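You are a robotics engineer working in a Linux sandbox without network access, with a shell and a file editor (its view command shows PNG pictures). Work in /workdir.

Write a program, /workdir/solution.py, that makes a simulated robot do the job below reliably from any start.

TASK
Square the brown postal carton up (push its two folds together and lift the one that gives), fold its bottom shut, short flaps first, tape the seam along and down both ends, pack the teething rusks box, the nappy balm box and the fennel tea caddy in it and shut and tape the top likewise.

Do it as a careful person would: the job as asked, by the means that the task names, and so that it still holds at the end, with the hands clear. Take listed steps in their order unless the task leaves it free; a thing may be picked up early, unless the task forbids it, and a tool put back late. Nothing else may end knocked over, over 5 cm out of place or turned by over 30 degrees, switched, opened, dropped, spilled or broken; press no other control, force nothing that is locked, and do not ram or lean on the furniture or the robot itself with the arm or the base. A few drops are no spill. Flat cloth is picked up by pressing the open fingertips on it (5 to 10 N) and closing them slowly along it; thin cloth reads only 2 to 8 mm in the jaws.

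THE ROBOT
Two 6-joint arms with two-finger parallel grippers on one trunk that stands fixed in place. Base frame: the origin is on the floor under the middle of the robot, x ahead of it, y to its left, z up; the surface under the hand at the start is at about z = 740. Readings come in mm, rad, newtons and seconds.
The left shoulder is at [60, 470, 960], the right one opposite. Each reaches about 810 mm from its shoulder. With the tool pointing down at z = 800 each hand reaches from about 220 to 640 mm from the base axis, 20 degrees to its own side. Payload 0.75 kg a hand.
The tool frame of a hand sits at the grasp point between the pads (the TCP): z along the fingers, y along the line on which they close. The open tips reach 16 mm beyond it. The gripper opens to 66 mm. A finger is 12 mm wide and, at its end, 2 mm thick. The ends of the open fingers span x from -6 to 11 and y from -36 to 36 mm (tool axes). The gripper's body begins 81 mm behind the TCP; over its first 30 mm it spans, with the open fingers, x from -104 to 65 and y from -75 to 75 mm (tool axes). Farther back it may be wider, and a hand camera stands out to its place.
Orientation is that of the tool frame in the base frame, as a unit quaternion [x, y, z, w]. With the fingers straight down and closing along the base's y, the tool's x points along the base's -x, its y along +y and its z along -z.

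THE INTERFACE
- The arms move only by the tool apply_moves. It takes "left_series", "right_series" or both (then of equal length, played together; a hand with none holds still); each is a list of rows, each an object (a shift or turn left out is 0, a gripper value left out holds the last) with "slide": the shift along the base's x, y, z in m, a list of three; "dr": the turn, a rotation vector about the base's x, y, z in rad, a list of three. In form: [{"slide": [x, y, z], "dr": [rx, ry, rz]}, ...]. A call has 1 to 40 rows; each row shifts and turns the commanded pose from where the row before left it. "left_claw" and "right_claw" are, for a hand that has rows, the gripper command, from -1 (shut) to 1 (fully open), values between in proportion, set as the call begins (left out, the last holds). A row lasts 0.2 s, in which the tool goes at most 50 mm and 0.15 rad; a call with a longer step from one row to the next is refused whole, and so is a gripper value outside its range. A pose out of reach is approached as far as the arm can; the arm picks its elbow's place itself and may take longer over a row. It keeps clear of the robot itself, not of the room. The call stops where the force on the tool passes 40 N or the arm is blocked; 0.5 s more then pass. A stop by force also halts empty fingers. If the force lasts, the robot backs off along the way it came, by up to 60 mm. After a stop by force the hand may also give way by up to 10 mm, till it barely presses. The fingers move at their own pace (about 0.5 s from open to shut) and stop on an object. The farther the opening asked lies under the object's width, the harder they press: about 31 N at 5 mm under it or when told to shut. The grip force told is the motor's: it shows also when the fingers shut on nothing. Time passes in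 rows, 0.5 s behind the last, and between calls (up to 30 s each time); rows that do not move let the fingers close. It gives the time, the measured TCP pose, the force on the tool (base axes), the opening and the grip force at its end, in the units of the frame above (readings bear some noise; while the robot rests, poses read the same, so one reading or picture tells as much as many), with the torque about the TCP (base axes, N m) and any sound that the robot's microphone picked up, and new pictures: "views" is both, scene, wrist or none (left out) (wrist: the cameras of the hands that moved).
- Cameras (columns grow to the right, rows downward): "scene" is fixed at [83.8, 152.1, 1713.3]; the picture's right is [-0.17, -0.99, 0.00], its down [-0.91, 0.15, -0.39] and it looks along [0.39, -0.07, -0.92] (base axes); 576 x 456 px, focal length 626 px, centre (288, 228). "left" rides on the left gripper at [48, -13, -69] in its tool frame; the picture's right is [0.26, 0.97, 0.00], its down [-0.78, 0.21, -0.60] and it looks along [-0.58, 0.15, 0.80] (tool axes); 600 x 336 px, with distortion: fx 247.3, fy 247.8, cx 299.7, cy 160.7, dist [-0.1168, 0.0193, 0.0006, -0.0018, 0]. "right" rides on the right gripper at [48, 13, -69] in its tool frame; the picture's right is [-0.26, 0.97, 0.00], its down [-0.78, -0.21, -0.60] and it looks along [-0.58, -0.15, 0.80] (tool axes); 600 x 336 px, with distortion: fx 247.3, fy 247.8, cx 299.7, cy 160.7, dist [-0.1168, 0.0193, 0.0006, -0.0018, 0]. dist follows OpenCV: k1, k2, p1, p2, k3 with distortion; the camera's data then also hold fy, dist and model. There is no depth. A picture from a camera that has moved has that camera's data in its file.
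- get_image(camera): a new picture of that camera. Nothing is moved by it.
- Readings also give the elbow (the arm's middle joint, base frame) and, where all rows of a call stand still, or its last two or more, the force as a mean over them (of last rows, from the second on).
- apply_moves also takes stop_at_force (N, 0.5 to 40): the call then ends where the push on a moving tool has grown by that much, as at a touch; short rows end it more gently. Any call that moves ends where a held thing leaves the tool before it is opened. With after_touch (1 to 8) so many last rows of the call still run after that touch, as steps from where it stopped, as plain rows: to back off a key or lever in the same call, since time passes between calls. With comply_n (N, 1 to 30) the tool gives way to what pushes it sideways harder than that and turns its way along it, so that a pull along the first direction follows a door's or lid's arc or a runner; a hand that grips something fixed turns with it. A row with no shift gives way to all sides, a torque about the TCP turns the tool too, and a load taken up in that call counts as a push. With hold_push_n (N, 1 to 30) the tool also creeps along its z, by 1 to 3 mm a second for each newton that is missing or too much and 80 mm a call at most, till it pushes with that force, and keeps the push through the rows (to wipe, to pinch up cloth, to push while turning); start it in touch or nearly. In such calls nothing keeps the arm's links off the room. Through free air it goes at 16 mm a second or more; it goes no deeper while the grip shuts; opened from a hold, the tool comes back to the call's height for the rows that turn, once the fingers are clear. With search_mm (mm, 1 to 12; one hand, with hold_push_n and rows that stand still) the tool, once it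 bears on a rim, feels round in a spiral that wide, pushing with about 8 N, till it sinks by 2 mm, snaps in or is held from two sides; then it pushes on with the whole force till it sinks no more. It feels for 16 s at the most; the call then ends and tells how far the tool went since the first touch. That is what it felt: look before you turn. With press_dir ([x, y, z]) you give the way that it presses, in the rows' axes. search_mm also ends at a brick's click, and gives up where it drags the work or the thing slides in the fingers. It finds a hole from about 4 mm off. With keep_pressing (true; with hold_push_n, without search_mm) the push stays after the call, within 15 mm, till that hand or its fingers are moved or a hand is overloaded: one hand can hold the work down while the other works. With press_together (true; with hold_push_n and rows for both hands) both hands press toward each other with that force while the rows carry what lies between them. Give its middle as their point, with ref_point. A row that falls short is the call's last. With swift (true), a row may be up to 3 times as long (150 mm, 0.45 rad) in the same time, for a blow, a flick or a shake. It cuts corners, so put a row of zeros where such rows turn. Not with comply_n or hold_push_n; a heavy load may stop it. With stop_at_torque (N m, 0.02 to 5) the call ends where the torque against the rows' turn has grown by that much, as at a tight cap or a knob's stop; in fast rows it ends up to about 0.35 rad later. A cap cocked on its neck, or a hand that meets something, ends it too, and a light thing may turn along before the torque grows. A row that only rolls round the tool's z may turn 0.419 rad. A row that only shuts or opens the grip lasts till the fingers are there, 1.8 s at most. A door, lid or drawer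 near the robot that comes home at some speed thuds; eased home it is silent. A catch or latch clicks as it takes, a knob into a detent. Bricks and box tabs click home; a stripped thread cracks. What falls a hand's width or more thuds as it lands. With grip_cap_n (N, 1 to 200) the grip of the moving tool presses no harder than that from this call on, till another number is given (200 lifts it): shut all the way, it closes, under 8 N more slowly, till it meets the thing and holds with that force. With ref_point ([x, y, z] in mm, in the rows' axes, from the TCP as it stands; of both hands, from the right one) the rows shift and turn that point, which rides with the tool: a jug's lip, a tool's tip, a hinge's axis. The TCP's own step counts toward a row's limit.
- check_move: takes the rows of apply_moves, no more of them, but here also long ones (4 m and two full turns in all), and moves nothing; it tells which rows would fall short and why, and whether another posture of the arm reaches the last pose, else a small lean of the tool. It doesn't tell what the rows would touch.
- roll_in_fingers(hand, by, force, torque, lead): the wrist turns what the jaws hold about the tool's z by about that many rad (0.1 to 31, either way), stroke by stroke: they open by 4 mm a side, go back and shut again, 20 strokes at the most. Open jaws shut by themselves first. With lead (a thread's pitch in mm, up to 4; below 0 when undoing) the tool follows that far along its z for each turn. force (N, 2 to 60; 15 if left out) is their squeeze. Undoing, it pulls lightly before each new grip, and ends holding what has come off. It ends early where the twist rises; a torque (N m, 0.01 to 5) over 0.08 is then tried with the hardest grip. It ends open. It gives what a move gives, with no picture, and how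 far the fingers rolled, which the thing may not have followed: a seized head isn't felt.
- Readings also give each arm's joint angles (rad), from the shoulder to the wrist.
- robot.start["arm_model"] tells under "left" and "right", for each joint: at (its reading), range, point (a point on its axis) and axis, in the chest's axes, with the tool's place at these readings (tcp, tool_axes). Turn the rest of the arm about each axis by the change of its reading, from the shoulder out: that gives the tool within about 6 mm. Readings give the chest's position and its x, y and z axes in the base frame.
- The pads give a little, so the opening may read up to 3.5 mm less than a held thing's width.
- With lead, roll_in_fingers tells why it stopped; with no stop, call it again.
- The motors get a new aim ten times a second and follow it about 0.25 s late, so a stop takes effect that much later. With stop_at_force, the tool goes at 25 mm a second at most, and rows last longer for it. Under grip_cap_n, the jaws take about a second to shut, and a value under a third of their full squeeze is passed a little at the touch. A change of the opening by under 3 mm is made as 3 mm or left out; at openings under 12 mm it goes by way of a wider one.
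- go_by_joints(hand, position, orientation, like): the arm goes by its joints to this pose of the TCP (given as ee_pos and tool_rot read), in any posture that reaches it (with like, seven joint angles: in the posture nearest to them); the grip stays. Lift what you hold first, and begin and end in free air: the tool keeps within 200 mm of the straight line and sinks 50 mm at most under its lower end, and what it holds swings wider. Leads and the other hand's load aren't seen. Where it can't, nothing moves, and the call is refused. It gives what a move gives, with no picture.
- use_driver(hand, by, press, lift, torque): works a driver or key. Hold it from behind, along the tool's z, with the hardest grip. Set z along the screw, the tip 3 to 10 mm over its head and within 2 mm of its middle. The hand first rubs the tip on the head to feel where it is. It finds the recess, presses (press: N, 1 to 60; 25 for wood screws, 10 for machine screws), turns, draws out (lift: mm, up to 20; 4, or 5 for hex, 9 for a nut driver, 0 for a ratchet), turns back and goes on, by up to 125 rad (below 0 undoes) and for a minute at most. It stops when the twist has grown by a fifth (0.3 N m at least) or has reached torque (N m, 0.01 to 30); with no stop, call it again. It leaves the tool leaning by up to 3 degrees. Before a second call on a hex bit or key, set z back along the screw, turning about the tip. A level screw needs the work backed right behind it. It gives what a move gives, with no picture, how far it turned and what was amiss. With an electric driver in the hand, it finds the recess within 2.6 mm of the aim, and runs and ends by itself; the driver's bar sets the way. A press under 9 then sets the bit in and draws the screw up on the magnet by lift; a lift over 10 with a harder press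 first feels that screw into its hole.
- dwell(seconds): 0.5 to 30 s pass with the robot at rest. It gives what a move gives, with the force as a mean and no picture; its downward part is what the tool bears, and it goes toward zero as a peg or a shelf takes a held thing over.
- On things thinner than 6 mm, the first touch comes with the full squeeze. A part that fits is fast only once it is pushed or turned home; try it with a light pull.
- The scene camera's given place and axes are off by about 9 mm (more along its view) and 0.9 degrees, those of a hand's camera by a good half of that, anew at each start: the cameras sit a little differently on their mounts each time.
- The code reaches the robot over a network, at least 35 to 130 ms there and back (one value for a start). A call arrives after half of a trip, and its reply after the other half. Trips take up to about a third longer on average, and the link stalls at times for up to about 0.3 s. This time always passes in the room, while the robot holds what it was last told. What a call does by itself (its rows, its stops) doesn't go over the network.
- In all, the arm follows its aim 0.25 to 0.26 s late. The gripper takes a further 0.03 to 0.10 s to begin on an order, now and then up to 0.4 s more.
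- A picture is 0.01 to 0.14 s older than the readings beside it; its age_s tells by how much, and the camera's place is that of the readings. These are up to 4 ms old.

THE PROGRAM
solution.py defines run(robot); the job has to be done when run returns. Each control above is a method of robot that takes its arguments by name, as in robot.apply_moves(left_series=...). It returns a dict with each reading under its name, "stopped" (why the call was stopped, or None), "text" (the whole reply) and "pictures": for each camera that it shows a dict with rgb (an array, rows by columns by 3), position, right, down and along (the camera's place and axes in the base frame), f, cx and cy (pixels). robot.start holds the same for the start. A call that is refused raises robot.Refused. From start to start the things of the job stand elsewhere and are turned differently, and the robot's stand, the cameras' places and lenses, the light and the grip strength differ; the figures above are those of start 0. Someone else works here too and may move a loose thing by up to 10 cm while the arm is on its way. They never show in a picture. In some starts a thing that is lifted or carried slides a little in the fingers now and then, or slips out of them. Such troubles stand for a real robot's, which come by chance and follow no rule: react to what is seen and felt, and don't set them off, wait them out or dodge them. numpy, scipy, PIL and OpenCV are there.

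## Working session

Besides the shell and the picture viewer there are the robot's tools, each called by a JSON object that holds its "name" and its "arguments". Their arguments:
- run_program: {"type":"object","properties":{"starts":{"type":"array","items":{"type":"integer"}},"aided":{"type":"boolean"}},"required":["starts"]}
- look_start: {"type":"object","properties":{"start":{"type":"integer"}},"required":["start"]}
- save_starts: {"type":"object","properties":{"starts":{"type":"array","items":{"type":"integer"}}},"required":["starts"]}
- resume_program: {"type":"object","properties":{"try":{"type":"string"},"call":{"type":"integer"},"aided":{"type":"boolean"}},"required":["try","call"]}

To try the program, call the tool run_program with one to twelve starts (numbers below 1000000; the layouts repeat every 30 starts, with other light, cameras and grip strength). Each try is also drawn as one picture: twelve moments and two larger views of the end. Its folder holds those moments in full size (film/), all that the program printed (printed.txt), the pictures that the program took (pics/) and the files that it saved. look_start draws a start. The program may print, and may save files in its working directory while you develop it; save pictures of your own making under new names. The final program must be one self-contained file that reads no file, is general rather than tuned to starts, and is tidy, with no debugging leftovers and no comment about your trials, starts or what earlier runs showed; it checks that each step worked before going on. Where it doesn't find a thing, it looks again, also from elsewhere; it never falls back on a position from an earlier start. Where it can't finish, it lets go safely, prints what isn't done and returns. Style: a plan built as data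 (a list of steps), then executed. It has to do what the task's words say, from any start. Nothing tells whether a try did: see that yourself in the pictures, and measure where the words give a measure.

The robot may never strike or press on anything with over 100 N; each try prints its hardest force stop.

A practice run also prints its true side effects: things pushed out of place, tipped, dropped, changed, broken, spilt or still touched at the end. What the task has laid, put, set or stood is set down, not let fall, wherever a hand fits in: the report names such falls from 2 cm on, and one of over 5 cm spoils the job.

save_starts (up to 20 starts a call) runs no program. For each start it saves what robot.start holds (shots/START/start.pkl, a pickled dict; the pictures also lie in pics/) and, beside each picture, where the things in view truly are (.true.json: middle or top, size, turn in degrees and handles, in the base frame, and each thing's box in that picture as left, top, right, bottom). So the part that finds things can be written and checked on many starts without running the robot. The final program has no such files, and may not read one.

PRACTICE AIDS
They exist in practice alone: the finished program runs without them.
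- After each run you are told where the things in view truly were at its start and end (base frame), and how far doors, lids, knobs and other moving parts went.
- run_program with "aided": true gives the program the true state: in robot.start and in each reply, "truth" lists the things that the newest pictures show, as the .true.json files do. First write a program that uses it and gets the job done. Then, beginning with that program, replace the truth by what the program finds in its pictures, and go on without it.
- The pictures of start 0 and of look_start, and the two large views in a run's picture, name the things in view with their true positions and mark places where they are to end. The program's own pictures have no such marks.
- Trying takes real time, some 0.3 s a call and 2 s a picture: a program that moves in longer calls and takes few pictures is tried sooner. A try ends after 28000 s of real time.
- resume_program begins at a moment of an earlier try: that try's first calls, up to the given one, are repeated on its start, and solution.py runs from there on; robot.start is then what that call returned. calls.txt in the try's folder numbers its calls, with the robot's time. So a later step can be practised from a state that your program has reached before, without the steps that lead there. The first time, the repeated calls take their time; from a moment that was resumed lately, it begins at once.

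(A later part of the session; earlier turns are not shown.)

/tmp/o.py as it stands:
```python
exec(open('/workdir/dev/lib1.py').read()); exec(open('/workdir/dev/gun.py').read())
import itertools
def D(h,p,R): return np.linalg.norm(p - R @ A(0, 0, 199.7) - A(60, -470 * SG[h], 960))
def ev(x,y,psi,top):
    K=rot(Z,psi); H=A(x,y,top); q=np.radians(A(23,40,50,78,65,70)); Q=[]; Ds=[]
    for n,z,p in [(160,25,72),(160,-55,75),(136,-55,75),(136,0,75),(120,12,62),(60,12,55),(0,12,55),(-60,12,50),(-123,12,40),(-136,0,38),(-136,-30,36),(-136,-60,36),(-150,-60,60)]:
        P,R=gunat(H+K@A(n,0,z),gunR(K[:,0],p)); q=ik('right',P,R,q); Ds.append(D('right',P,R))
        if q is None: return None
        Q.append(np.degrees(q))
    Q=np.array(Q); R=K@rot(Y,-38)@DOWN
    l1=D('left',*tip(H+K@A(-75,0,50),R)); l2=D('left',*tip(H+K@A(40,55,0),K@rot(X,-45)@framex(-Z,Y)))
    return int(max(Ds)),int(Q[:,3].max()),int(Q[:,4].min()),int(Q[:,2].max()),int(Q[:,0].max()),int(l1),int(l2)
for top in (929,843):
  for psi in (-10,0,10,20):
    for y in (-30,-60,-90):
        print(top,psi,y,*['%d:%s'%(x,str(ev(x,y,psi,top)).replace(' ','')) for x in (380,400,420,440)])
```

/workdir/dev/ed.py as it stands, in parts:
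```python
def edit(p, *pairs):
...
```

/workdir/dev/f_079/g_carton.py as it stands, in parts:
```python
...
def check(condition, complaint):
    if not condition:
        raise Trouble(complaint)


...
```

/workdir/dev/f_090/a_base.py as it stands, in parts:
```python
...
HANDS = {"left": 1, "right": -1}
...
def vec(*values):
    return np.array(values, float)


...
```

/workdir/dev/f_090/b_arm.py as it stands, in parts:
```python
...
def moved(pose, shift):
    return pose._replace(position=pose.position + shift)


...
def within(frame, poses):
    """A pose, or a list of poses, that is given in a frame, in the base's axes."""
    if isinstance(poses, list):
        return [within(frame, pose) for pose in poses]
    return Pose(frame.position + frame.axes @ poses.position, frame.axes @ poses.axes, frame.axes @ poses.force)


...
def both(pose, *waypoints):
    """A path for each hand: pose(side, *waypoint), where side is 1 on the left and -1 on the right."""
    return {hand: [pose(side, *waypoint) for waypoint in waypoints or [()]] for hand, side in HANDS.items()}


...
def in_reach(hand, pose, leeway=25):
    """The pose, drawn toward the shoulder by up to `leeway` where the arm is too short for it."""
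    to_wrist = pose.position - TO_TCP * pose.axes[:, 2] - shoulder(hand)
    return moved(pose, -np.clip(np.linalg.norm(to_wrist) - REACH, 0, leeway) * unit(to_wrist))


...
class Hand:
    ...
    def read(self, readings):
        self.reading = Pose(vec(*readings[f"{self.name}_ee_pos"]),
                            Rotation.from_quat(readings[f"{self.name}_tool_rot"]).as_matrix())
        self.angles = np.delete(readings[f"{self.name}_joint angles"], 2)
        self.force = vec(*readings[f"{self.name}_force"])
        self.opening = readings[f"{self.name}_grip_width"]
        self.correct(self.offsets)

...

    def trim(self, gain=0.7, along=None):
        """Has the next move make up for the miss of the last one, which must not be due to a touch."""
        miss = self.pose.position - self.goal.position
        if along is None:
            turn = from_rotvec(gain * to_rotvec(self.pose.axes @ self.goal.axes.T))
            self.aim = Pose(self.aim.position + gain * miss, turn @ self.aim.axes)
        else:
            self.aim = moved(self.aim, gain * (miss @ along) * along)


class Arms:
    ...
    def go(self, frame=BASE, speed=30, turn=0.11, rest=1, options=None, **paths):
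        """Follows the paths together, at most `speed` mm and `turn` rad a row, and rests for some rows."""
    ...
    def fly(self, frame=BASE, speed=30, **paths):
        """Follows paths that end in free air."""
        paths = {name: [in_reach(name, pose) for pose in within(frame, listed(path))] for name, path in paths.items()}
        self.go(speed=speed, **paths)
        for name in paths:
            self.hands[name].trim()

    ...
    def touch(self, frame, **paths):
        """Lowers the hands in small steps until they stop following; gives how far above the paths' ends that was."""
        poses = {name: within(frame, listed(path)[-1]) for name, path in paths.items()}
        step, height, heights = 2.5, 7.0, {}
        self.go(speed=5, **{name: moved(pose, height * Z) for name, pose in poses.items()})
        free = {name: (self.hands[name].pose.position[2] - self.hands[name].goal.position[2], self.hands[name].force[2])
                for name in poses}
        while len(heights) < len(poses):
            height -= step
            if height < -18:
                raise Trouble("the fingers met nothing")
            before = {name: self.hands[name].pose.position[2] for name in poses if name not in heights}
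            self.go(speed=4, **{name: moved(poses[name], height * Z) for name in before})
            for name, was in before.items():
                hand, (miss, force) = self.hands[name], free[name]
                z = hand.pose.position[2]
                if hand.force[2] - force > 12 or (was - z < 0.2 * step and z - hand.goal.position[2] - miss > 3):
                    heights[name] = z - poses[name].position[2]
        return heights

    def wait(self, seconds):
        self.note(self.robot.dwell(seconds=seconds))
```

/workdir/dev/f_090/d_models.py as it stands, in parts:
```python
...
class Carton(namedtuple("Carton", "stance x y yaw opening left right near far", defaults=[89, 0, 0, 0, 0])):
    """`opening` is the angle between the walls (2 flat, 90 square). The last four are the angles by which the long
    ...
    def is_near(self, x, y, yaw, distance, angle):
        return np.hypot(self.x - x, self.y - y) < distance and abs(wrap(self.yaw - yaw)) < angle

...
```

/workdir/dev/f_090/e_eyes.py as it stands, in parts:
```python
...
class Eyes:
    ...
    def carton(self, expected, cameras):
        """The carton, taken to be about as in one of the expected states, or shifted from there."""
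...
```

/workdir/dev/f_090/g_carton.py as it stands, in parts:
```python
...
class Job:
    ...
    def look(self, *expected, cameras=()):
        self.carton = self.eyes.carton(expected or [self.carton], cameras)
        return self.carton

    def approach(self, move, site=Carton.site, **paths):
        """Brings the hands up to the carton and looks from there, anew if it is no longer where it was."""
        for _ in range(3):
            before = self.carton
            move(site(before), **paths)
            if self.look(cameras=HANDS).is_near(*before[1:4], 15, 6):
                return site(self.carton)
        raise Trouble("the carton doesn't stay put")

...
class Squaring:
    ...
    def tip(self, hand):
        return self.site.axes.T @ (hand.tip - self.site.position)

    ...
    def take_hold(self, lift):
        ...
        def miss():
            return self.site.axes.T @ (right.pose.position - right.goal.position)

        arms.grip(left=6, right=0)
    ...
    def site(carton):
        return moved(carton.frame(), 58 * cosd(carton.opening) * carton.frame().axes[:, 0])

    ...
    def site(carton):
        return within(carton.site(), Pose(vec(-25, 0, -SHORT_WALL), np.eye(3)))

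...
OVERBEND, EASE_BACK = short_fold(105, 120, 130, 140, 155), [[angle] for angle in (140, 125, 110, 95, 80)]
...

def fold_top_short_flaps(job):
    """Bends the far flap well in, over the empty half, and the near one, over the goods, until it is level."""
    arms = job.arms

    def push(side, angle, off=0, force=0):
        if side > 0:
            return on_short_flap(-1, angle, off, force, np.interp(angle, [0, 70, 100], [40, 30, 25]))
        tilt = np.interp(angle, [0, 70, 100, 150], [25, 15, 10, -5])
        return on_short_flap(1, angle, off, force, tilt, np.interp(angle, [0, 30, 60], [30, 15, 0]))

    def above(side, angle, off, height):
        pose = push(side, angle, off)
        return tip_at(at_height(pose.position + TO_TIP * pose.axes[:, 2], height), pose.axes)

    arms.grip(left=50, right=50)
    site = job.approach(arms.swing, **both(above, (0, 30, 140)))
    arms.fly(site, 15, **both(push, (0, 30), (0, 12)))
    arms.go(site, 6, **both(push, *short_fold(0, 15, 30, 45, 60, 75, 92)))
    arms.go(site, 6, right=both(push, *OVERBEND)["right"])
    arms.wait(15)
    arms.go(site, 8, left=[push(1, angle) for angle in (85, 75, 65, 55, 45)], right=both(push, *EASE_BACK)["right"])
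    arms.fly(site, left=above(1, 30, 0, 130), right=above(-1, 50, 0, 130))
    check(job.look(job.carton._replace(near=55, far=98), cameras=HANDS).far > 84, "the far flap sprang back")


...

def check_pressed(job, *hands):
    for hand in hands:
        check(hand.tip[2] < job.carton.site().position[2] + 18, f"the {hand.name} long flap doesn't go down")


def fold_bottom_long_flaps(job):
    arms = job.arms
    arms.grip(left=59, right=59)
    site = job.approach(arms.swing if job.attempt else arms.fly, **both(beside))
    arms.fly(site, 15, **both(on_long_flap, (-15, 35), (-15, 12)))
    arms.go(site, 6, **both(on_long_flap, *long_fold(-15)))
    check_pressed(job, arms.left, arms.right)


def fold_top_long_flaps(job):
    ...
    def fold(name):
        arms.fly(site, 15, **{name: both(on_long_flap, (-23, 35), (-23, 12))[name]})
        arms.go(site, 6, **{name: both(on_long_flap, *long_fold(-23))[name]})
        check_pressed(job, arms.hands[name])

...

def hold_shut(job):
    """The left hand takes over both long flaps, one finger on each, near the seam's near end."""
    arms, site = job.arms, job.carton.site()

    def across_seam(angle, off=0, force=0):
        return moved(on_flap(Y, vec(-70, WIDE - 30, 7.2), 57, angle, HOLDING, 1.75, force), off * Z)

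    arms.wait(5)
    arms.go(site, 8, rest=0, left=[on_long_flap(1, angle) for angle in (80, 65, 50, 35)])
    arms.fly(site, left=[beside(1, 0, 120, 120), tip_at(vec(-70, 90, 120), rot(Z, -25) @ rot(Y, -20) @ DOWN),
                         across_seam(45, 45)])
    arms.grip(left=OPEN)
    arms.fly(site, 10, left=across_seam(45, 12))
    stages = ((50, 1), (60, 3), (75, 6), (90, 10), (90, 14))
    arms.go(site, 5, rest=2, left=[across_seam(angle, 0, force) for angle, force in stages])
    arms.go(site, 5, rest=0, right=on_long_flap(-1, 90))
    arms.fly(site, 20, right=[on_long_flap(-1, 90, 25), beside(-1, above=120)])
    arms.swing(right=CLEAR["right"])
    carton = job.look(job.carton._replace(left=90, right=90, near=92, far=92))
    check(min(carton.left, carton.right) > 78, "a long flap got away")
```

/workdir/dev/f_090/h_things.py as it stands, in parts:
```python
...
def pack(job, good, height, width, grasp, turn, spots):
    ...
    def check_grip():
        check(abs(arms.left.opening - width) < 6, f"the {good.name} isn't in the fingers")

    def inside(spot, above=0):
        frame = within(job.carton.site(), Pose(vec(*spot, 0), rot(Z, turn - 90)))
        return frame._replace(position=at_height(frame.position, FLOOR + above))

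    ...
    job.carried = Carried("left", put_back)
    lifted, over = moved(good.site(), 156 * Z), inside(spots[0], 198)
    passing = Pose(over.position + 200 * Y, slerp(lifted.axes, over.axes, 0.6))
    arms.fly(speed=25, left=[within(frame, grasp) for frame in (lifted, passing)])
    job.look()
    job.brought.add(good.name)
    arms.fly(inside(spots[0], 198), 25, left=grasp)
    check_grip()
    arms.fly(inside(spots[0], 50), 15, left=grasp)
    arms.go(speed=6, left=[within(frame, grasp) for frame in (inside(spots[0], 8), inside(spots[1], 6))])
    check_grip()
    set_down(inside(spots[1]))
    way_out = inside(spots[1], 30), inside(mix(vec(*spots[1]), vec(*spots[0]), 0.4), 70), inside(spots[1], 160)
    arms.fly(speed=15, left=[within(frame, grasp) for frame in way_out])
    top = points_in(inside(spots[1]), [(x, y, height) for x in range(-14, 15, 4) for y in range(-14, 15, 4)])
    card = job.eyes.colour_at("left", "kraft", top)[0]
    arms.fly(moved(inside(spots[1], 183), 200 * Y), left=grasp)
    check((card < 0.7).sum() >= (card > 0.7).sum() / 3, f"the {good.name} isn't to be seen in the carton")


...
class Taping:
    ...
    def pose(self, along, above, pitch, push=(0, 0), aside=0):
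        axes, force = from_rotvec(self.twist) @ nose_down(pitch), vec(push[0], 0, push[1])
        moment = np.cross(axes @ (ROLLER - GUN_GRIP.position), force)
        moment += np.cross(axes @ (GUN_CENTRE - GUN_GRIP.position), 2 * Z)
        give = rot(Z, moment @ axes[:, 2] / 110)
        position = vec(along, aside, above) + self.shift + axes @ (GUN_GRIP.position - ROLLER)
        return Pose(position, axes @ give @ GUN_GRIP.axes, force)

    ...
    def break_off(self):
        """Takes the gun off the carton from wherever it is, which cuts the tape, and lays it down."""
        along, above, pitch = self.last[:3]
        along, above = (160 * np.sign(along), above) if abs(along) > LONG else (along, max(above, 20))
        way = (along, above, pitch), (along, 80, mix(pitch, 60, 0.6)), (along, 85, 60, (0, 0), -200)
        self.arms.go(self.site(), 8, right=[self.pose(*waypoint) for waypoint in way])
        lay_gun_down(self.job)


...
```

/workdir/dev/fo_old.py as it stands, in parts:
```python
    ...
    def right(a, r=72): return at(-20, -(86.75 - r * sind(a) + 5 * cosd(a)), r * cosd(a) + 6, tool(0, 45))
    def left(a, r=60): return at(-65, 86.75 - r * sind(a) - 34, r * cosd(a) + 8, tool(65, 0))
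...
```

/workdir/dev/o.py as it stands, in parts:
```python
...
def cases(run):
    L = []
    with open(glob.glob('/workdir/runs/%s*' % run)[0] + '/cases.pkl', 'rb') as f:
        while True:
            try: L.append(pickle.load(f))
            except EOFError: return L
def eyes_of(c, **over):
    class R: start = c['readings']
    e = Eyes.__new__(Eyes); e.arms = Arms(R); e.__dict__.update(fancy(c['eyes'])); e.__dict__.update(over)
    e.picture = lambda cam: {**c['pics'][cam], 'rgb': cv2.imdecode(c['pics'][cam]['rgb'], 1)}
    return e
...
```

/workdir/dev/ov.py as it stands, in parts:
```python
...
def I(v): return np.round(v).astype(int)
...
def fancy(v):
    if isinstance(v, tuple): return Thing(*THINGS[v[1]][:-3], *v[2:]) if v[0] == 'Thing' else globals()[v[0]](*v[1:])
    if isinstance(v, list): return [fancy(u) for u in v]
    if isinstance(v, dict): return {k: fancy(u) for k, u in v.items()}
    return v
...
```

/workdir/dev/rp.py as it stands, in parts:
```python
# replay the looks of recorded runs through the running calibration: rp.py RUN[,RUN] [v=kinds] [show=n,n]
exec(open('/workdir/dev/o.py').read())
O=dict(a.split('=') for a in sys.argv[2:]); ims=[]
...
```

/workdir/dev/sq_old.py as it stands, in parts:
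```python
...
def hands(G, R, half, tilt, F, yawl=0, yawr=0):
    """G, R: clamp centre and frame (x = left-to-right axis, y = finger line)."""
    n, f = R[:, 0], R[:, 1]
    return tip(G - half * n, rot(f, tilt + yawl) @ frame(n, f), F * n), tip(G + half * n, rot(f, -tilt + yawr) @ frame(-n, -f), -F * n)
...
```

```bash
cd /workdir; cat > /tmp/a.py <<'E'
exec(open('/workdir/dev/o.py').read())
import sys
for d in sorted(glob.glob('/workdir/runs/09[01]_start*'))[2:]:
    L=cases(d.split('/')[-1]); out=[]
    for c in L:
        if c['kind']!='carton': continue
        exp,cams=fancy(c['args'])
        e0=exp[0]
        if c['step']=='fold_top_short_flaps' and e0.far==98:
            alts=[e0._replace(far=a) for a in (98,78,58)]
        elif c['step']=='hold_shut' and e0.left==90:
            alts=[e0._replace(left=a,right=b) for a,b in ((90,90),(90,52),(52,90),(52,52),(-10,-10))]
        else: continue
        e=eyes_of(c); t0=time.time()
        try: r=e.carton(alts,cams); out.append('%s %s'%(c['step'][:4],I(vec(*r[1:]))))
        except Trouble as x: out.append('UNSEEN')
    print(d[-7:],' | '.join(out).replace('  ',' '),flush=True)
E
python3 /tmp/a.py
```

```text
start68 hold [386 -71 11 90 87 86 92 92] | fold [361 -57 -25 90 -22 -26 55 97] | hold [387 -69 12 90 87 86 92 92]
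start69 hold [385 -71 11 92 89 89 92 92] | fold [358 -56 -25 88 -23 -26 53 98] | hold [386 -67 12 88 47 89 92 92]
start70 hold [390 -69 11 92 89 87 92 92] | fold [364 -52 -27 88 -20 -22 58 96] | hold [388 -67 12 88 89 90 92 92]
start71 hold [387 -68 10 92 91 87 92 92] | fold [360 -59 -26 89 -17 -24 61 93] | hold [386 -68 13 88 86 90 92 92]
start72 hold [386 -72 10 92 89 81 92 92] | fold [360 -53 -25 89 -23 -25 58 94] | hold [388 -68 12 88 82 88 92 92]
start73 hold [384 -64 11 92 92 88 92 92] | fold [361 -56 -26 88 -23 -25 56 94] | hold [385 -65 13 88 87 91 92 92]
start74 hold [386 -70 11 92 89 85 92 92] | fold [362 -56 -26 89 -24 -23 52 98] | hold [384 -68 13 88 85 89 92 92]
start75 hold [386 -68 11 92 89 87 92 92] | fold [368 -57 -25 88 -30 -25 52 101] | hold [387 -66 12 88 61 89 92 92]
start76 hold [385 -72 11 90 53 88 92 92] | fold [357 -57 -26 91 -23 -25 56 94] | hold [388 -66 13 89 86 88 92 92]
start77 hold [384 -69 11 92 88 88 92 92] | fold [349 -59 -27 91 -21 -23 61 91] | hold [386 -67 12 88 88 88 92 92]
start78 hold [387 -70 11 91 88 87 92 92] | fold [363 -57 -25 90 -21 -23 59 92] | hold [385 -68 12 88 89 89 92 92]
start79 hold [389 -75 12 92 90 86 92 92] | fold [363 -50 -26 88 -22 -25 57 94] | hold [388 -67 13 88 86 89 92 92]
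start87 hold [384 -70 11 92 87 81 92 92] | fold [361 -60 -26 89 -31 -24 55 94] | hold [386 -70 13 89 84 85 92 92]
start88 hold [386 -67 11 91 55 89 92 92] | fold [359 -59 -26 88 -29 -24 54 95] | hold [387 -66 12 88 58 89 92 92]
start89 hold [385 -69 11 92 90 86 92 92] | fold [361 -56 -24 88 -20 -22 55 96] | hold [385 -68 13 88 86 89 92 92]
start90 hold [383 -70 12 91 87 85 92 92] | fold [366 -54 -25 88 -23 -25 55 79] | hold [379 -6 31 88 -8 -5 91 87]
```

```bash
cd /workdir; cat > /tmp/e.py <<'E'
exec(open('dev/ed.py').read())
edit('dev/f/h_things.py',
'''    arms.fly(inside(spots[0], 50), 15, left=grasp)
    arms.go(speed=6, left=[within(frame, grasp) for frame in (inside(spots[0], 8), inside(spots[1], 6))])
    check_grip()
''','''    arms.fly(inside(spots[0], 50), 15, left=grasp)
    arms.go(inside(spots[0]), 6, rest=2, left=grasp)
    slid = max(0, arms.left.miss()[2] - 2)
    check(slid < depth, f"the {good.name} doesn't go down")
    grasp = moved(grasp, slid * Z)
    arms.go(speed=6, left=[within(frame, grasp) for frame in (inside(spots[0], 8), inside(spots[1], 6))])
    check(np.linalg.norm(arms.left.miss()) < 11, f"the {good.name} doesn't get to its spot")
    check_grip()
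''',
'''        self.arms.go(self.site(), 8, right=[self.pose(*waypoint) for waypoint in way])
''','''        self.arms.go(speed=8, right=[in_reach("right", within(self.site(), self.pose(*each)), 200) for each in way])
''')
edit('dev/f/b_arm.py',
'''    def trim(self, gain=0.7, along=None):
        """Has the next move make up for the miss of the last one, which must not be due to a touch."""
        miss = self.pose.position - self.goal.position
''','''    def miss(self):
        return self.pose.position - self.goal.position

    def trim(self, gain=0.7, along=None):
        """Has the next move make up for the miss of the last one, which must not be due to a touch."""
        miss = self.miss()
''',
'''        free = {name: (self.hands[name].pose.position[2] - self.hands[name].goal.position[2], self.hands[name].force[2])
                for name in poses}
''','''        free = {name: (self.hands[name].miss()[2], self.hands[name].force[2]) for name in poses}
''',
'''(was - z < 0.2 * step and z - hand.goal.position[2] - miss > 3)''','''(was - z < 0.2 * step and hand.miss()[2] - miss > 3)''')
edit('dev/f/g_carton.py',
'''            return self.site.axes.T @ (right.pose.position - right.goal.position)
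''','''            return self.site.axes.T @ right.miss()
''',
'''    check(job.look(job.carton._replace(near=55, far=98), cameras=HANDS).far > 84, "the far flap sprang back")
''','''    carton = job.look(*(job.carton._replace(near=55, far=far) for far in (98, 78, 58)), cameras=HANDS)
    check(carton.far > 84, "the far flap sprang back")
''',
'''    arms.go(site, 6, right=both(push, *OVERBEND)["right"])
    arms.wait(15)
''','''    arms.go(site, 6, right=both(push, *OVERBEND)["right"])
    for _ in range(1 + 6 * job.attempt):
        arms.wait(15)
''',
'''def check_pressed(job, *hands):
    for hand in hands:
        check(hand.tip[2] < job.carton.site().position[2] + 18, f"the {hand.name} long flap doesn't go down")
''','''def check_pressed(*hands):
    for hand in hands:
        check(np.linalg.norm(hand.miss()) < 11, f"the {hand.name} long flap doesn't go down")
''',
'check_pressed(job, arms.left, arms.right)','check_pressed(arms.left, arms.right)',
'check_pressed(job, arms.hands[name])','check_pressed(arms.hands[name])',
'''    carton = job.look(job.carton._replace(left=90, right=90, near=92, far=92))
    check(min(carton.left, carton.right) > 78, "a long flap got away")
''','''    before, angles = job.carton._replace(near=92, far=92), ((90, 90), (90, 52), (52, 52), (-10, -10))
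    carton = job.look(*(before._replace(left=left, right=right) for left, right in angles))
    check(min(carton.left, carton.right) > 70, "a long flap got away")
    check(carton.is_near(*before[1:4], 15, 6), "the carton got pushed aside")
''')
E
python3 /tmp/e.py; dev/B from=091_start90:16; sed -n 150,200p dev/ov.py
```

```text
resume /workdir/runs/091_start90 call 424
        F = CFG.setdefault('faults', next((k[1] for k in CFG.get('fault', []) if np.linalg.norm(np.r_[r.start['left_ee_pos'], r.start['right_ee_pos']] - k[0]) < 3), CFG.get('everywhere', {})))
        CFG['boom'] = r.n + F.pop(i) if i in F else None
        try: return step.action(job, *a)
        except Trouble as x:
            log('TROUBLE', x); CFG['boom'] = None
            if CFG.get('halt'): raise SystemError('halt')
            raise
    return step._replace(action=action)
PLAN[:] = [logged(i, s) if i >= CFG.get('first', 0) else s._replace(action=lambda *a: None) for i, s in enumerate(PLAN)]
_run = run
def run(robot):
    try: _run(Rec(robot)); log('===== END')
    except Exception as x: log('FAILED', repr(x), [(f.name, f.lineno) for f in traceback.extract_tb(x.__traceback__)[-4:]])
```

{"name": "resume_program", "arguments": {"try": "runs/091_start90", "call": 424, "aided": true}}

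```text
start 90: the program ran to its end; ended at 1019 s after 112 calls; force stops 0; side effects: none; picture: runs/092_start90/film.png
truly, at the start (base frame, mm): brown postal carton middle [447.0, 34.0, 742.0], turned -96.0 degrees; teething rusks box middle [491.0, 326.0, 779.0], turned -80.0 degrees; brown postal carton inside top [403.0, 39.0, 828.0], turned -96.0 degrees; nappy balm box middle [319.0, 297.0, 761.0], turned -76.0 degrees; fennel tea caddy middle [405.0, 312.0, 780.0], turned -80.0 degrees; brown postal carton back bottom flap middle [337.0, -125.0, 752.0], turned to 0.0 degrees (shut 90.0, open 0.0); brown postal carton back wall middle [430.0, -135.0, 752.0], turned to 178.0 degrees (shut 90.0, open 0.0); brown postal carton front bottom flap middle [354.0, 44.0, 742.0], turned to 0.0 degrees (shut 90.0, open 0.0); brown postal carton left bottom flap middle [361.0, 78.0, 749.0], turned to 0.0 degrees (shut 90.0, open 0.0); brown postal carton left wall middle [451.0, 69.0, 749.0], turned to 2.0 degrees (shut 90.0, open 0.0); brown postal carton back top flap middle [524.0, -144.0, 752.0], turned to 0.0 degrees (shut 90.0, open 0.0); brown postal carton front top flap middle [541.0, 25.0, 742.0], turned to 0.0 degrees (shut 90.0, open 0.0); brown postal carton left top flap middle [540.0, 61.0, 749.0], turned to 0.0 degrees (shut 90.0, open 0.0); cream goods tray middle [407.0, 312.0, 747.0], turned -80.0 degrees; red tape gun middle [412.0, -336.0, 769.0], turned 5.0 degrees; postal carton leaflet middle [751.0, 47.0, 873.0], turned -89.0 degrees
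truly, at the end (base frame, mm): brown postal carton middle [393.0, 24.0, 792.0], turned -25.0 degrees; teething rusks box middle [298.0, -64.0, 782.0], turned -115.0 degrees; brown postal carton inside top [356.0, -55.0, 748.0], turned -25.0 degrees; nappy balm box middle [383.0, -81.0, 764.0], turned -23.0 degrees; fennel tea caddy middle [382.0, -23.0, 771.0], turned -106.0 degrees; brown postal carton back top flap middle [317.0, -151.0, 883.0], turned to -22.6 degrees (shut 90.0, open 0.0); brown postal carton front top flap middle [401.0, 40.0, 883.0], turned to -24.0 degrees (shut 90.0, open 0.0); brown postal carton right top flap middle [469.0, -107.0, 882.0], turned to 0.0 degrees (shut 90.0, open 0.0); brown postal carton left top flap middle [248.0, -4.0, 882.0], turned to 0.0 degrees (shut 90.0, open 0.0); red tape gun middle [419.0, -336.0, 769.0], turned 6.0 degrees; brown postal carton back wall middle [324.0, -136.0, 792.0], turned to 91.6 degrees (shut 90.0, open 0.0); brown postal carton right wall middle [469.0, -108.0, 792.0], turned to 88.4 degrees (shut 90.0, open 0.0); cream goods tray middle [407.0, 312.0, 747.0], turned -80.0 degrees; brown postal carton left wall middle [248.0, -4.0, 792.0], turned to 88.4 degrees (shut 90.0, open 0.0); brown postal carton back bottom flap middle [342.0, -96.0, 742.0], turned to 90.0 degrees (shut 90.0, open 0.0); brown postal carton right bottom flap middle [429.0, -90.0, 745.0], turned to 89.7 degrees (shut 90.0, open 0.0)
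truly, parts that move: brown postal carton back bottom flap turns from 90 (shut) to 0 (open) degrees: 0 at the start, -32.7 to 90.5 on the way, 90 at the end; brown postal carton back wall turns from 90 (shut) to 0 (open) degrees: 178 at the start, 45 to 178 on the way, 91.6 at the end; brown postal carton front bottom flap turns from 90 (shut) to 0 (open) degrees: 0 at the start, -33 to 90.5 on the way, 90 at the end; brown postal carton left bottom flap turns from 90 (shut) to 0 (open) degrees: 0 at the start, -0.9 to 158 on the way, 89.7 at the end; brown postal carton left wall turns from 90 (shut) to 0 (open) degrees: 2 at the start, 2 to 135 on the way, 88.4 at the end; brown postal carton back top flap turns from 90 (shut) to 0 (open) degrees: 0 at the start, -51.1 to 1.6 on the way, -22.6 at the end; brown postal carton front top flap turns from 90 (shut) to 0 (open) degrees: 0 at the start, -50.9 to 2.2 on the way, -24 at the end; brown postal carton left top flap turns from 90 (shut) to 0 (open) degrees: 0 at the start, 0 to 0 on the way, 0 at the end
Trying to spread the long bottom flaps: the right hand can't reach [459. -68. 918.].
Trying to spread the long bottom flaps: the right hand can't reach [458. -68. 918.].
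Trying to spread the long bottom flaps: the right hand can't reach [457. -67. 918.].
Trying to spread the long bottom flaps: the right hand can't reach [457. -68. 918.].
Not done: spread the long bottom flaps; fold the short bottom flaps; turn the seam toward the gun; fold the long bottom flaps; hold the bottom shut; tape the bottom; tip the carton over; set it on its bottom; pack the teething rusks box; pack the nappy balm box; pack the fennel tea caddy; turn the carton for its short flaps; fold the short top flaps; turn the seam toward the gun; fold the long top flaps; hold the top shut; tape the top; take the hands away
```

```bash
cd /workdir; sed -i 's/s._replace(action=lambda \*a: None)/s._replace(action=lambda *a: None, place=None)/' dev/ov.py; dev/B from=091_start90:16
```

```text
resume /workdir/runs/091_start90 call 424
```

{"name": "resume_program", "arguments": {"try": "runs/091_start90", "call": 424, "aided": true}}

```text
start 90: the program ran to its end; ended at 1696 s after 184 calls; force stops 0; side effects: none; picture: runs/093_start90/film.png
truly, at the start (base frame, mm): brown postal carton middle [447.0, 34.0, 742.0], turned -96.0 degrees; teething rusks box middle [491.0, 326.0, 779.0], turned -80.0 degrees; brown postal carton inside top [403.0, 39.0, 828.0], turned -96.0 degrees; nappy balm box middle [319.0, 297.0, 761.0], turned -76.0 degrees; fennel tea caddy middle [405.0, 312.0, 780.0], turned -80.0 degrees; brown postal carton back bottom flap middle [337.0, -125.0, 752.0], turned to 0.0 degrees (shut 90.0, open 0.0); brown postal carton back wall middle [430.0, -135.0, 752.0], turned to 178.0 degrees (shut 90.0, open 0.0); brown postal carton front bottom flap middle [354.0, 44.0, 742.0], turned to 0.0 degrees (shut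 90.0, open 0.0); brown postal carton left bottom flap middle [361.0, 78.0, 749.0], turned to 0.0 degrees (shut 90.0, open 0.0); brown postal carton left wall middle [451.0, 69.0, 749.0], turned to 2.0 degrees (shut 90.0, open 0.0); brown postal carton back top flap middle [524.0, -144.0, 752.0], turned to 0.0 degrees (shut 90.0, open 0.0); brown postal carton front top flap middle [541.0, 25.0, 742.0], turned to 0.0 degrees (shut 90.0, open 0.0); brown postal carton left top flap middle [540.0, 61.0, 749.0], turned to 0.0 degrees (shut 90.0, open 0.0); cream goods tray middle [407.0, 312.0, 747.0], turned -80.0 degrees; red tape gun middle [412.0, -336.0, 769.0], turned 5.0 degrees; postal carton leaflet middle [751.0, 47.0, 873.0], turned -89.0 degrees
truly, at the end (base frame, mm): brown postal carton middle [403.0, 25.0, 792.0], turned -23.0 degrees; teething rusks box middle [309.0, -64.0, 782.0], turned -113.0 degrees; brown postal carton inside top [369.0, -54.0, 748.0], turned -23.0 degrees; nappy balm box middle [396.0, -79.0, 764.0], turned -22.0 degrees; fennel tea caddy middle [390.0, -19.0, 771.0], turned -103.0 degrees; brown postal carton back top flap middle [331.0, -151.0, 883.0], turned to -23.4 degrees (shut 90.0, open 0.0); brown postal carton front top flap middle [410.0, 41.0, 883.0], turned to -23.3 degrees (shut 90.0, open 0.0); brown postal carton left top flap middle [292.0, -21.0, 863.0], turned to 56.3 degrees (shut 90.0, open 0.0); red tape gun middle [419.0, -336.0, 769.0], turned 6.0 degrees; brown postal carton right top flap middle [443.0, -87.0, 847.0], turned to 80.1 degrees (shut 90.0, open 0.0); brown postal carton back wall middle [338.0, -135.0, 792.0], turned to 91.0 degrees (shut 90.0, open 0.0); cream goods tray middle [407.0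, 312.0, 747.0], turned -80.0 degrees; brown postal carton left wall middle [258.0, -7.0, 792.0], turned to 89.0 degrees (shut 90.0, open 0.0); brown postal carton right wall middle [482.0, -103.0, 792.0], turned to 89.0 degrees (shut 90.0, open 0.0); brown postal carton back bottom flap middle [355.0, -96.0, 742.0], turned to 90.0 degrees (shut 90.0, open 0.0); brown postal carton front bottom flap middle [386.0, -14.0, 742.0], turned to 90.0 degrees (shut 90.0, open 0.0)
truly, parts that move: brown postal carton back bottom flap turns from 90 (shut) to 0 (open) degrees: 0 at the start, 0 to 90 on the way, 90 at the end; brown postal carton back wall turns from 90 (shut) to 0 (open) degrees: 178 at the start, 91 to 178 on the way, 91 at the end; brown postal carton front bottom flap turns from 90 (shut) to 0 (open) degrees: 0 at the start, 0 to 90 on the way, 90 at the end; brown postal carton left bottom flap turns from 90 (shut) to 0 (open) degrees: 0 at the start, 0 to 89.8 on the way, 89.7 at the end; brown postal carton left wall turns from 90 (shut) to 0 (open) degrees: 2 at the start, 2 to 89 on the way, 89 at the end; brown postal carton back top flap turns from 90 (shut) to 0 (open) degrees: 0 at the start, -24.4 to 0 on the way, -23.4 at the end; brown postal carton front top flap turns from 90 (shut) to 0 (open) degrees: 0 at the start, -24 to 0 on the way, -23.3 at the end; brown postal carton left top flap turns from 90 (shut) to 0 (open) degrees: 0 at the start, 0 to 94.8 on the way, 56.3 at the end
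Trying to fold the short top flaps: the far flap sprang back.
Trying to fold the short top flaps: the far flap sprang back.
Trying to fold the short top flaps: the far flap sprang back.
Trying to fold the short top flaps: the far flap sprang back.
Not done: fold the short top flaps; turn the seam toward the gun; fold the long top flaps; hold the top shut; tape the top; take the hands away
```

```bash
cd /workdir; cut -c1-170 runs/093_start90/log.txt | grep -v "^[0-9]* T " | head -70
```

```text
===== 16 fold_top_short_flaps call 424 t816
429 carton 3 upright [358 -56 -25 88 -24 -24 0 0] err [1.3 -2. 0.2] [0 1 -1 -4 0] 0.7s
438 carton 3 upright [368 -54 -25 88 -24 -24 55 80] err [0.2 -1.4 -0.2] [0 1 -1 0 -1] 2.1s
TROUBLE the far flap sprang back
446 carton 3 upright [368 -54 -25 88 -24 -24 55 80] err [0.4 0.4 -0.3] [0 0 0 0 -1] 4.1s
449 carton 3 upright [368 -54 -25 88 -24 -24 55 80] err [0.6 1. -0.2] [0 0 0 0 -1] 3.3s
452 carton 3 upright [368 -54 -25 88 -24 -24 55 80] err [0.7 1.1 -0.2] [0 0 0 0 -1] 3.5s
455 carton 3 upright [368 -54 -25 88 -24 -24 55 80] err [0.7 1.2 -0.3] [0 0 0 0 -1] 3.5s
458 carton 3 upright [368 -54 -25 88 -24 -24 55 80] err [1. 1.3 -0.3] [0 0 0 0 -1] 3.5s
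===== 16 fold_top_short_flaps call 458 t873
463 carton 3 upright [368 -54 -25 88 -24 -24 55 80] err [1.2 -0.5 0. ] [0 1 0 0 -1] 0.8s
478 carton 3 upright [380 -53 -24 89 -24 -24 56 80] err [0.4 -0.9 -0.2] [0 1 -1 0 -1] 2.2s
TROUBLE the far flap sprang back
486 carton 3 upright [380 -53 -24 89 -24 -24 56 80] err [0.6 0.5 -0.2] [0 0 -1 0 -1] 3.8s
489 carton 3 upright [380 -53 -24 89 -24 -24 56 80] err [0.8 0.9 -0.2] [0 0 -1 0 -1] 3.5s
492 carton 3 upright [380 -53 -24 89 -24 -24 56 80] err [1.1 1.2 -0.2] [0 0 -1 0 -1] 3.7s
495 carton 3 upright [380 -53 -24 89 -24 -24 56 80] err [1.4 1.4 -0.2] [0 0 -1 0 -1] 3.3s
498 carton 3 upright [380 -53 -24 89 -24 -24 56 80] err [1.5 1.3 -0.3] [0 0 -1 0 -1] 3.3s
===== 16 fold_top_short_flaps call 498 t1039
503 carton 3 upright [380 -53 -24 89 -24 -24 56 80] err [1.5 -0.7 -0. ] [0 1 0 0 -1] 0.8s
524 carton 3 upright [393 -52 -23 89 -24 -24 56 80] err [0.6 -0.8 -0.2] [0 1 -1 0 -1] 2.1s
TROUBLE the far flap sprang back
532 carton 3 upright [393 -52 -23 89 -24 -24 56 80] err [0.9 0.4 -0.2] [0 0 -1 0 0] 4.1s
535 carton 3 upright [393 -52 -23 89 -24 -24 56 80] err [1.2 0.6 -0.2] [0 0 -1 0 0] 3.4s
538 carton 3 upright [393 -52 -23 89 -24 -24 56 80] err [1.6 0.8 -0.2] [0 0 -1 0 -1] 3.4s
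541 carton 3 upright [393 -52 -23 89 -24 -24 56 80] err [1.9 0.9 -0.2] [0 0 -1 0 0] 3.3s
544 carton 3 upright [393 -52 -23 89 -24 -24 56 80] err [2.1 1.1 -0.2] [0 0 -1 0 0] 3.4s
550 carton 3 upright [393 -52 -23 89 -24 -24 56 80] err [1.1 -0.1 -0.3] [0 0 0 0 -2] 0.8s
556 carton 1 upright [359 -55 -24 89 -24 -24 56 80] err [1.1 0.4 -0.3] [0 1 0 2 -1] 0.3s
===== 16 fold_top_short_flaps call 556 t1335
561 carton 3 upright [359 -55 -24 89 -24 -24 56 80] err [1.3 -0.7 -0.1] [0 1 0 1 -1] 0.8s
588 carton 3 upright [370 -55 -23 89 -23 -23 56 80] err [0.9 -0.3 -0.1] [0 1 -1 0 -2] 2.3s
TROUBLE the far flap sprang back
596 carton 3 upright [370 -55 -23 89 -23 -23 56 80] err [1.1 0.5 -0.3] [0 0 -1 0 -1] 11.9s
599 carton 3 upright [370 -55 -23 89 -23 -23 56 80] err [1.2 0.6 -0.4] [0 0 -1 0 -1] 3.8s
602 carton 3 upright [370 -55 -23 89 -23 -23 56 80] err [1.3 0.7 -0.3] [0 0 -1 0 -1] 3.6s
605 carton 3 upright [370 -55 -23 89 -23 -23 56 80] err [1.3 0.8 -0.4] [0 0 -1 0 -1] 3.6s
608 carton 3 upright [370 -55 -23 89 -23 -23 56 80] err [1.4 0.8 -0.4] [0 0 -1 0 -1] 3.7s
===== END
```

```bash
cd /workdir; cat > /tmp/e.py <<'E'
exec(open('dev/ed.py').read())
edit('dev/f/h_things.py',
'''    check(np.linalg.norm(arms.left.miss()) < 11, f"the {good.name} doesn't get to its spot")
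    check_grip()
''','''    check(np.linalg.norm(arms.left.miss()) < 9 and job.stays(15), f"the {good.name} doesn't get to its spot")
    check_grip()
''')
edit('dev/f/g_carton.py',
'''    for _ in range(1 + 6 * job.attempt):
        arms.wait(15)
''','''    arms.wait(15)
''',
'''    def approach(self, move, site=Carton.site, **paths):
        """Brings the hands up to the carton and looks from there, anew if it is no longer where it was."""
        for _ in range(3):
            before = self.carton
            move(site(before), **paths)
            if self.look(cameras=HANDS).is_near(*before[1:4], 15, 6):
                return site(self.carton)
''','''    def stays(self, *expected, cameras=()):
        """Looks whether the carton is still where it was."""
        before = self.carton
        return self.look(*expected, cameras=cameras).is_near(*before[1:4], 15, 6)

    def approach(self, move, site=Carton.site, **paths):
        """Brings the hands up to the carton and looks from there, anew if it has moved."""
        for _ in range(3):
            move(site(self.carton), **paths)
            if self.stays(cameras=HANDS):
                return site(self.carton)
''',
'''    before, angles = job.carton._replace(near=92, far=92), ((90, 90), (90, 52), (52, 52), (-10, -10))
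    carton = job.look(*(before._replace(left=left, right=right) for left, right in angles))
    check(min(carton.left, carton.right) > 70, "a long flap got away")
    check(carton.is_near(*before[1:4], 15, 6), "the carton got pushed aside")
''','''    angles = (90, 90), (90, 52), (52, 52), (-10, -10)
    states = [job.carton._replace(left=left, right=right, near=92, far=92) for left, right in angles]
    check(job.stays(*states), "the carton got pushed aside")
    check(min(job.carton.left, job.carton.right) > 70, "a long flap got away")
''')
edit('dev/f/h_things.py','job.stays(15)','job.stays()')
E
python3 /tmp/e.py; dev/B from=091_start90:12 until=19
```

```text
resume /workdir/runs/091_start90 call 305
```

{"name": "resume_program", "arguments": {"try": "runs/091_start90", "call": 305, "aided": true}}

```text
start 90: the program ran to its end; ended at 963 s after 176 calls; force stops 1, the hardest at 42 N; side effects: parcel back top is still touched; parcel front top is still touched; picture: runs/094_start90/film.png
truly, at the start (base frame, mm): brown postal carton middle [447.0, 34.0, 742.0], turned -96.0 degrees; teething rusks box middle [491.0, 326.0, 779.0], turned -80.0 degrees; brown postal carton inside top [403.0, 39.0, 828.0], turned -96.0 degrees; nappy balm box middle [319.0, 297.0, 761.0], turned -76.0 degrees; fennel tea caddy middle [405.0, 312.0, 780.0], turned -80.0 degrees; brown postal carton back bottom flap middle [337.0, -125.0, 752.0], turned to 0.0 degrees (shut 90.0, open 0.0); brown postal carton back wall middle [430.0, -135.0, 752.0], turned to 178.0 degrees (shut 90.0, open 0.0); brown postal carton front bottom flap middle [354.0, 44.0, 742.0], turned to 0.0 degrees (shut 90.0, open 0.0); brown postal carton left bottom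 flap middle [361.0, 78.0, 749.0], turned to 0.0 degrees (shut 90.0, open 0.0); brown postal carton left wall middle [451.0, 69.0, 749.0], turned to 2.0 degrees (shut 90.0, open 0.0); brown postal carton back top flap middle [524.0, -144.0, 752.0], turned to 0.0 degrees (shut 90.0, open 0.0); brown postal carton front top flap middle [541.0, 25.0, 742.0], turned to 0.0 degrees (shut 90.0, open 0.0); brown postal carton left top flap middle [540.0, 61.0, 749.0], turned to 0.0 degrees (shut 90.0, open 0.0); cream goods tray middle [407.0, 312.0, 747.0], turned -80.0 degrees; red tape gun middle [412.0, -336.0, 769.0], turned 5.0 degrees; postal carton leaflet middle [751.0, 47.0, 873.0], turned -89.0 degrees
truly, at the end (base frame, mm): brown postal carton middle [364.0, 17.0, 792.0], turned 13.0 degrees; fennel tea caddy middle [365.0, -26.0, 779.0], turned -64.0 degrees; brown postal carton left top flap middle [308.0, -83.0, 839.0], turned to 90.0 degrees (shut 90.0, open 0.0); brown postal carton left wall middle [266.0, -94.0, 792.0], turned to 88.3 degrees (shut 90.0, open 0.0); brown postal carton front top flap middle [373.0, -25.0, 843.0], turned to 90.3 degrees (shut 90.0, open 0.0); brown postal carton back top flap middle [397.0, -109.0, 843.0], turned to 90.3 degrees (shut 90.0, open 0.0); brown postal carton back wall middle [407.0, -151.0, 792.0], turned to 91.7 degrees (shut 90.0, open 0.0); brown postal carton front bottom flap middle [373.0, -25.0, 742.0], turned to 90.0 degrees (shut 90.0, open 0.0); brown postal carton right top flap middle [463.0, -51.0, 834.0], turned to 96.9 degrees (shut 90.0, open 0.0); brown postal carton right bottom flap middle [462.0, -51.0, 745.0], turned to 89.8 degrees (shut 90.0, open 0.0); brown postal carton right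 wall middle [504.0, -41.0, 792.0], turned to 88.3 degrees (shut 90.0, open 0.0); red tape gun middle [419.0, -336.0, 769.0], turned 6.0 degrees; cream goods tray middle [410.0, 310.0, 747.0], turned -80.0 degrees
truly, parts that move: brown postal carton back bottom flap turns from 90 (shut) to 0 (open) degrees: 0 at the start, -32.7 to 90.5 on the way, 90 at the end; brown postal carton back wall turns from 90 (shut) to 0 (open) degrees: 178 at the start, 45 to 178 on the way, 91.7 at the end; brown postal carton front bottom flap turns from 90 (shut) to 0 (open) degrees: 0 at the start, -33 to 90.5 on the way, 90 at the end; brown postal carton left bottom flap turns from 90 (shut) to 0 (open) degrees: 0 at the start, -0.9 to 158 on the way, 89.8 at the end; brown postal carton left wall turns from 90 (shut) to 0 (open) degrees: 2 at the start, 2 to 135 on the way, 88.3 at the end; brown postal carton back top flap turns from 90 (shut) to 0 (open) degrees: 0 at the start, -51.1 to 90.4 on the way, 90.3 at the end; brown postal carton front top flap turns from 90 (shut) to 0 (open) degrees: 0 at the start, -50.9 to 90.3 on the way, 90.3 at the end; brown postal carton left top flap turns from 90 (shut) to 0 (open) degrees: 0 at the start, 0 to 93 on the way, 90 at the end
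Trying to pack the nappy balm box: stopped in row 6 (left hand): the held thing left the tool; the commanded pose is now the measured one.
```

```bash
cd /workdir; cut -c1-170 runs/094_start90/log.txt | grep -v "^[0-9]* T " | head -70; awk '$1>=318 && $1<=330' runs/094_start90/moves.txt
```

```text
===== 12 pack call 305 t602
308 teething [491 326 -80] err [-0.2 1.1 -0.2]
310 teething [491 326 -80] err [0.1 0.9 0. ]
312 teething [491 326 -80] err [1. 1.2 -0.2]
319 carton 1 upright [375 48 -1 88 -24 -24 0 0] err [-0.8 -3.5 0.1] [0 0 1 0 0] 0.3s
324 carton 1 upright [375 48 -1 88 -24 -24 0 0] err [-1.1 -3.1 0. ] [-1 1 0 1 -1] 0.3s
328 COLOUR kraft median 0.00 35 of 35
===== 13 pack call 329 t646
332 nappy ba [319 297 -76] err [1.1 0.8 -0.2]
334 nappy ba [319 297 -76] err [1.2 -0.4 -0.2]
336 nappy ba [348 289 -76] err [-1.8 13.4 -0.5]
340 nappy ba [348 289 -76] err [0.8 0.4 0.1]
342 nappy ba [348 289 -76] err [1.3 -0.8 -0.1]
344 nappy ba [348 289 -76] err [1.9 -1.7 -0. ]
350 STOP stopped in row 6 (left hand): the held thing left the tool; the commanded pose is now the
TROUBLE stopped in row 6 (left hand): the held thing left the tool; the commanded pose is now the measured one
352 STOP stopped in row 6 (left hand): the force on the tool passed its limit at 42 N (the readings
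360 carton 3 upright [375 48 -1 88 -24 -24 0 0] err [-0.5 -0.4 0.1] [0 0 0 0 0] 4.4s
363 carton 3 upright [375 48 -1 88 -24 -24 0 0] err [0.2 -0.1 0.1] [0 0 0 0 0] 3.6s
366 carton 3 upright [375 48 -1 88 -24 -24 0 0] err [0.6 0.1 0. ] [0 0 0 0 1] 3.6s
369 carton 3 upright [375 48 -1 88 -24 -24 0 0] err [0.9 0.3 0. ] [0 0 0 0 1] 3.5s
372 carton 3 upright [375 48 -1 88 -24 -24 0 0] err [1.1 0.3 -0. ] [0 0 0 0 1] 3.5s
===== 13 pack call 372 t702
375 nappy ba [320 340 -77] err [1.6 -0.7 -2.1]
377 nappy ba [320 340 -77] err [1.5 -2.6 -0.5]
379 nappy ba [320 340 -77] err [1.3 -3.9 -0.4]
386 carton 1 upright [375 48 -1 88 -24 -24 0 0] err [0.8 0.4 0. ] [0 1 0 0 -1] 0.3s
391 carton 1 upright [375 48 -1 88 -24 -24 0 0] err [1.3 0.6 -0.1] [0 1 -1 -1 0] 0.3s
395 COLOUR kraft median 0.53 62 of 62
===== 14 pack call 396 t769
399 fennel t [426 310 -90] err [1.4 -1.3 0. ]
401 fennel t [426 310 -90] err [1.1 0.1 0. ]
403 fennel t [426 310 -90] err [0.6 0.2 0. ]
410 carton 1 upright [375 48 -1 88 -24 -24 0 0] err [1.2 0.4 0.1] [0 0 0 0 -1] 0.3s
415 carton 1 upright [375 48 -1 88 -24 -24 0 0] err [0.7 0.5 0.1] [0 1 0 0 -1] 0.3s
419 COLOUR kraft median 0.29 64 of 64
===== 15 slide call 420 t809
426 carton 3 upright [375 48 -1 88 -24 -24 0 0] err [-1.3 -1. -0. ] [0 0 0 0 -1] 0.9s
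432 carton 1 upright [359 -55 -25 88 -24 -24 0 0] err [-0.3 -0.5 0.1] [0 1 -1 -1 0] 0.3s
===== 16 fold_top_short_flaps call 432 t829
437 carton 3 upright [359 -55 -25 88 -24 -24 0 0] err [1.4 -1.9 0.2] [0 1 -1 -4 0] 0.8s
446 carton 3 upright [360 -56 -26 88 -24 -24 55 97] err [0.2 -1.2 0.1] [0 1 -1 0 -1] 2.4s
===== 17 slide call 446 t871
452 carton 3 upright [360 -56 -26 88 -24 -24 55 97] err [-0. -0.3 -0.1] [0 0 0 0 -1] 0.8s
458 carton 1 upright [385 -68 13 88 -23 -24 55 97] err [0.1 -0.3 0. ] [-1 0 1 -1 0] 0.3s
===== 18 fold_top_long_flaps call 458 t897
463 carton 3 upright [385 -68 13 88 -23 -24 55 97] err [0.4 0. 0.2] [0 0 0 -1 -2] 0.9s
===== 19 hold_shut call 471 t933
481 carton 1 upright [385 -67 13 88 90 90 90 97] err [1.1 0.2 0.1] [0 -7 -2 2 -5] 1.3s
===== 20 tape_seam call 481 t963
FAILED SystemError('until') [('run', 2025), ('run', 1857), ('succeeds', 1840), ('action', 2013)]
318 l [354 234 993] e[-0.2 2. 0. ] 0.3 F[8 -5 -1] w45.1
320 l [355 30 994] e[0.9 -1.8 1.2] 0.5 F[-8 12 -5] w45.1
321 l [352 32 844] e[-2.3 0.5 -1.1] 0.3 F[1 -1 2] w45.1
322 l [361 29 811] e[6.8 -2.7 16.1] 1.9 F[0 1 18] w45.5
323 l [332 34 814] e[2.1 2.1 -0.7] 0.5 F[8 -11 -5] w45.5
325 l [332 34 814] e[2.6 1.1 6.6] 0.5 F[-2 4 10] w45.5
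326 l [332 34 814] e[2.3 1.2 6.8] 0.4 F[-2 2 -1] w58.4
327 l [332 34 971] e[2.2 1. 1.4] 0.5 F[1 -1 -4] w58.4
329 l [330 231 993] e[0.4 -1.1 0.4] 0.3 F[6 -5 0] w58.4
330 l [329 232 992] e[-0.6 -0.5 -0. ] 0.2 F[7 -6 1] w66.1
```

```bash
cd /workdir; awk '$1>=346 && $1<=358' runs/094_start90/moves.txt; sed -n 349,354p runs/094_start90/calls.txt | cut -c1-300; awk '$1>=386 && $1<=418' runs/094_start90/moves.txt
```

```text
346 l [345 302 804] e[-1. 0.3 0.4] 0.2 F[-5 3 3] w58.1
347 l [346 301 762] e[-0.3 -1. 0. ] 0.4 F[1 -2 4] w57.7
348 l [345 301 761] e[-1.4 -0.5 -0.9] 0.4 F[-4 1 2] w39.2
349 l [347 302 791] e[0.3 0.2 -0.6] 0.6 F[0 0 -8] w39.2
351 l [348 302 786] e[1.7 0.4 3.7] 1.0 F[2 -2 4] w0.0
353 l [352 300 783] e[0. 0. 0.3] 0.2 F[-2 1 1] w0.0
353 r [414 -151 1004] e[-1.2 0.9 4.9] 0.7 F[8 5 0] w40.2
354 l [353 300 784] e[1.4 0.8 0.6] 0.2 F[1 -1 3] w39.9
354 r [413 -151 1005] e[-1.5 0.7 6.1] 0.9 F[9 6 1] w40.2
355 l [352 309 1081] e[2.5 0.8 6.1] 1.1 F[-4 2 -4] w39.9
355 r [416 -167 1084] e[1.4 0.3 8.5] 1.5 F[-10 -7 -6] w40.2
356 l [351 308 1080] e[1.5 -0.3 5.2] 0.8 F[1 -1 3] w66.1
356 r [416 -168 1080] e[1.4 0.2 4.6] 0.6 F[-6 -3 -2] w66.1
357 l [360 190 1044] e[0.4 -0.1 0.2] 0.3 F[-7 6 -5] w66.1
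357 r [361 -289 1046] e[0.7 0.6 2.2] 0.4 F[9 6 2] w66.1
349 680.4 s apply_moves
350 682.9 s apply_moves
351 687.2 s apply_moves
352 688.8 s apply_moves
353 689.8 s apply_moves
354 691.3 s apply_moves
387 l [404 36 963] e[-1.7 -0.2 -0.4] 0.3 F[-9 12 -4] w39.2
388 l [404 36 816] e[-1.4 -0. 0.6] 0.3 F[1 -1 3] w39.2
389 l [406 36 764] e[0.1 -0.4 -0.9] 0.2 F[-2 1 4] w39.2
390 l [348 39 769] e[4.4 2.4 -2.3] 0.3 F[7 -12 -6] w39.2
392 l [347 40 762] e[2.9 2.6 -1.4] 0.6 F[-1 3 4] w39.2
393 l [347 40 762] e[2.7 2.6 -1.4] 0.5 F[-1 3 -1] w52.1
394 l [348 38 925] e[3.3 0.9 -0.3] 0.5 F[1 -2 -5] w52.1
396 l [344 238 948] e[-0.1 0.4 0.5] 0.4 F[7 -7 1] w52.1
397 l [344 237 948] e[0. -0.1 0.5] 0.5 F[5 -5 1] w66.1
398 l [291 339 983] e[1. -0.7 -0.9] 0.6 F[6 -3 -1] w66.1
400 l [427 353 924] e[-0.5 -0.2 -0.2] 0.3 F[-6 2 0] w66.1
402 l [426 334 849] e[-1.5 -0.7 0.2] 0.2 F[1 -1 4] w66.1
404 l [425 334 848] e[-2.1 -0.3 -1.4] 0.4 F[-4 2 2] w66.1
405 l [427 310 835] e[-0.1 -0.1 -0.6] 0.3 F[-6 3 2] w66.1
406 l [426 311 795] e[-0.1 1. 1.3] 0.5 F[1 -1 4] w66.1
407 l [426 311 794] e[-0.3 1.1 -0.1] 0.3 F[0 0 4] w50.8
408 l [427 310 823] e[0.7 -0.2 -1.2] 0.6 F[1 0 -7] w50.8
409 l [365 293 994] e[-0.2 -1.2 -1. ] 0.1 F[8 -5 0] w50.8
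411 l [365 96 995] e[-0.1 2.3 -0. ] 0.4 F[-9 12 -6] w50.8
412 l [365 93 847] e[-0.2 -0.2 -0.1] 0.2 F[1 0 3] w50.8
413 l [365 94 797] e[-0.3 0.2 0.1] 0.1 F[-1 0 3] w50.8
414 l [365 94 800] e[0.5 0.6 -2.8] 0.4 F[1 -2 -2] w50.8
416 l [365 95 794] e[0.4 1.4 -0.9] 0.5 F[-2 3 1] w50.8
417 l [364 95 794] e[0.1 1.8 -1.2] 0.4 F[-1 4 2] w64.8
418 l [366 93 958] e[1.3 -0.3 0.8] 0.3 F[1 -1 -4] w64.8
```

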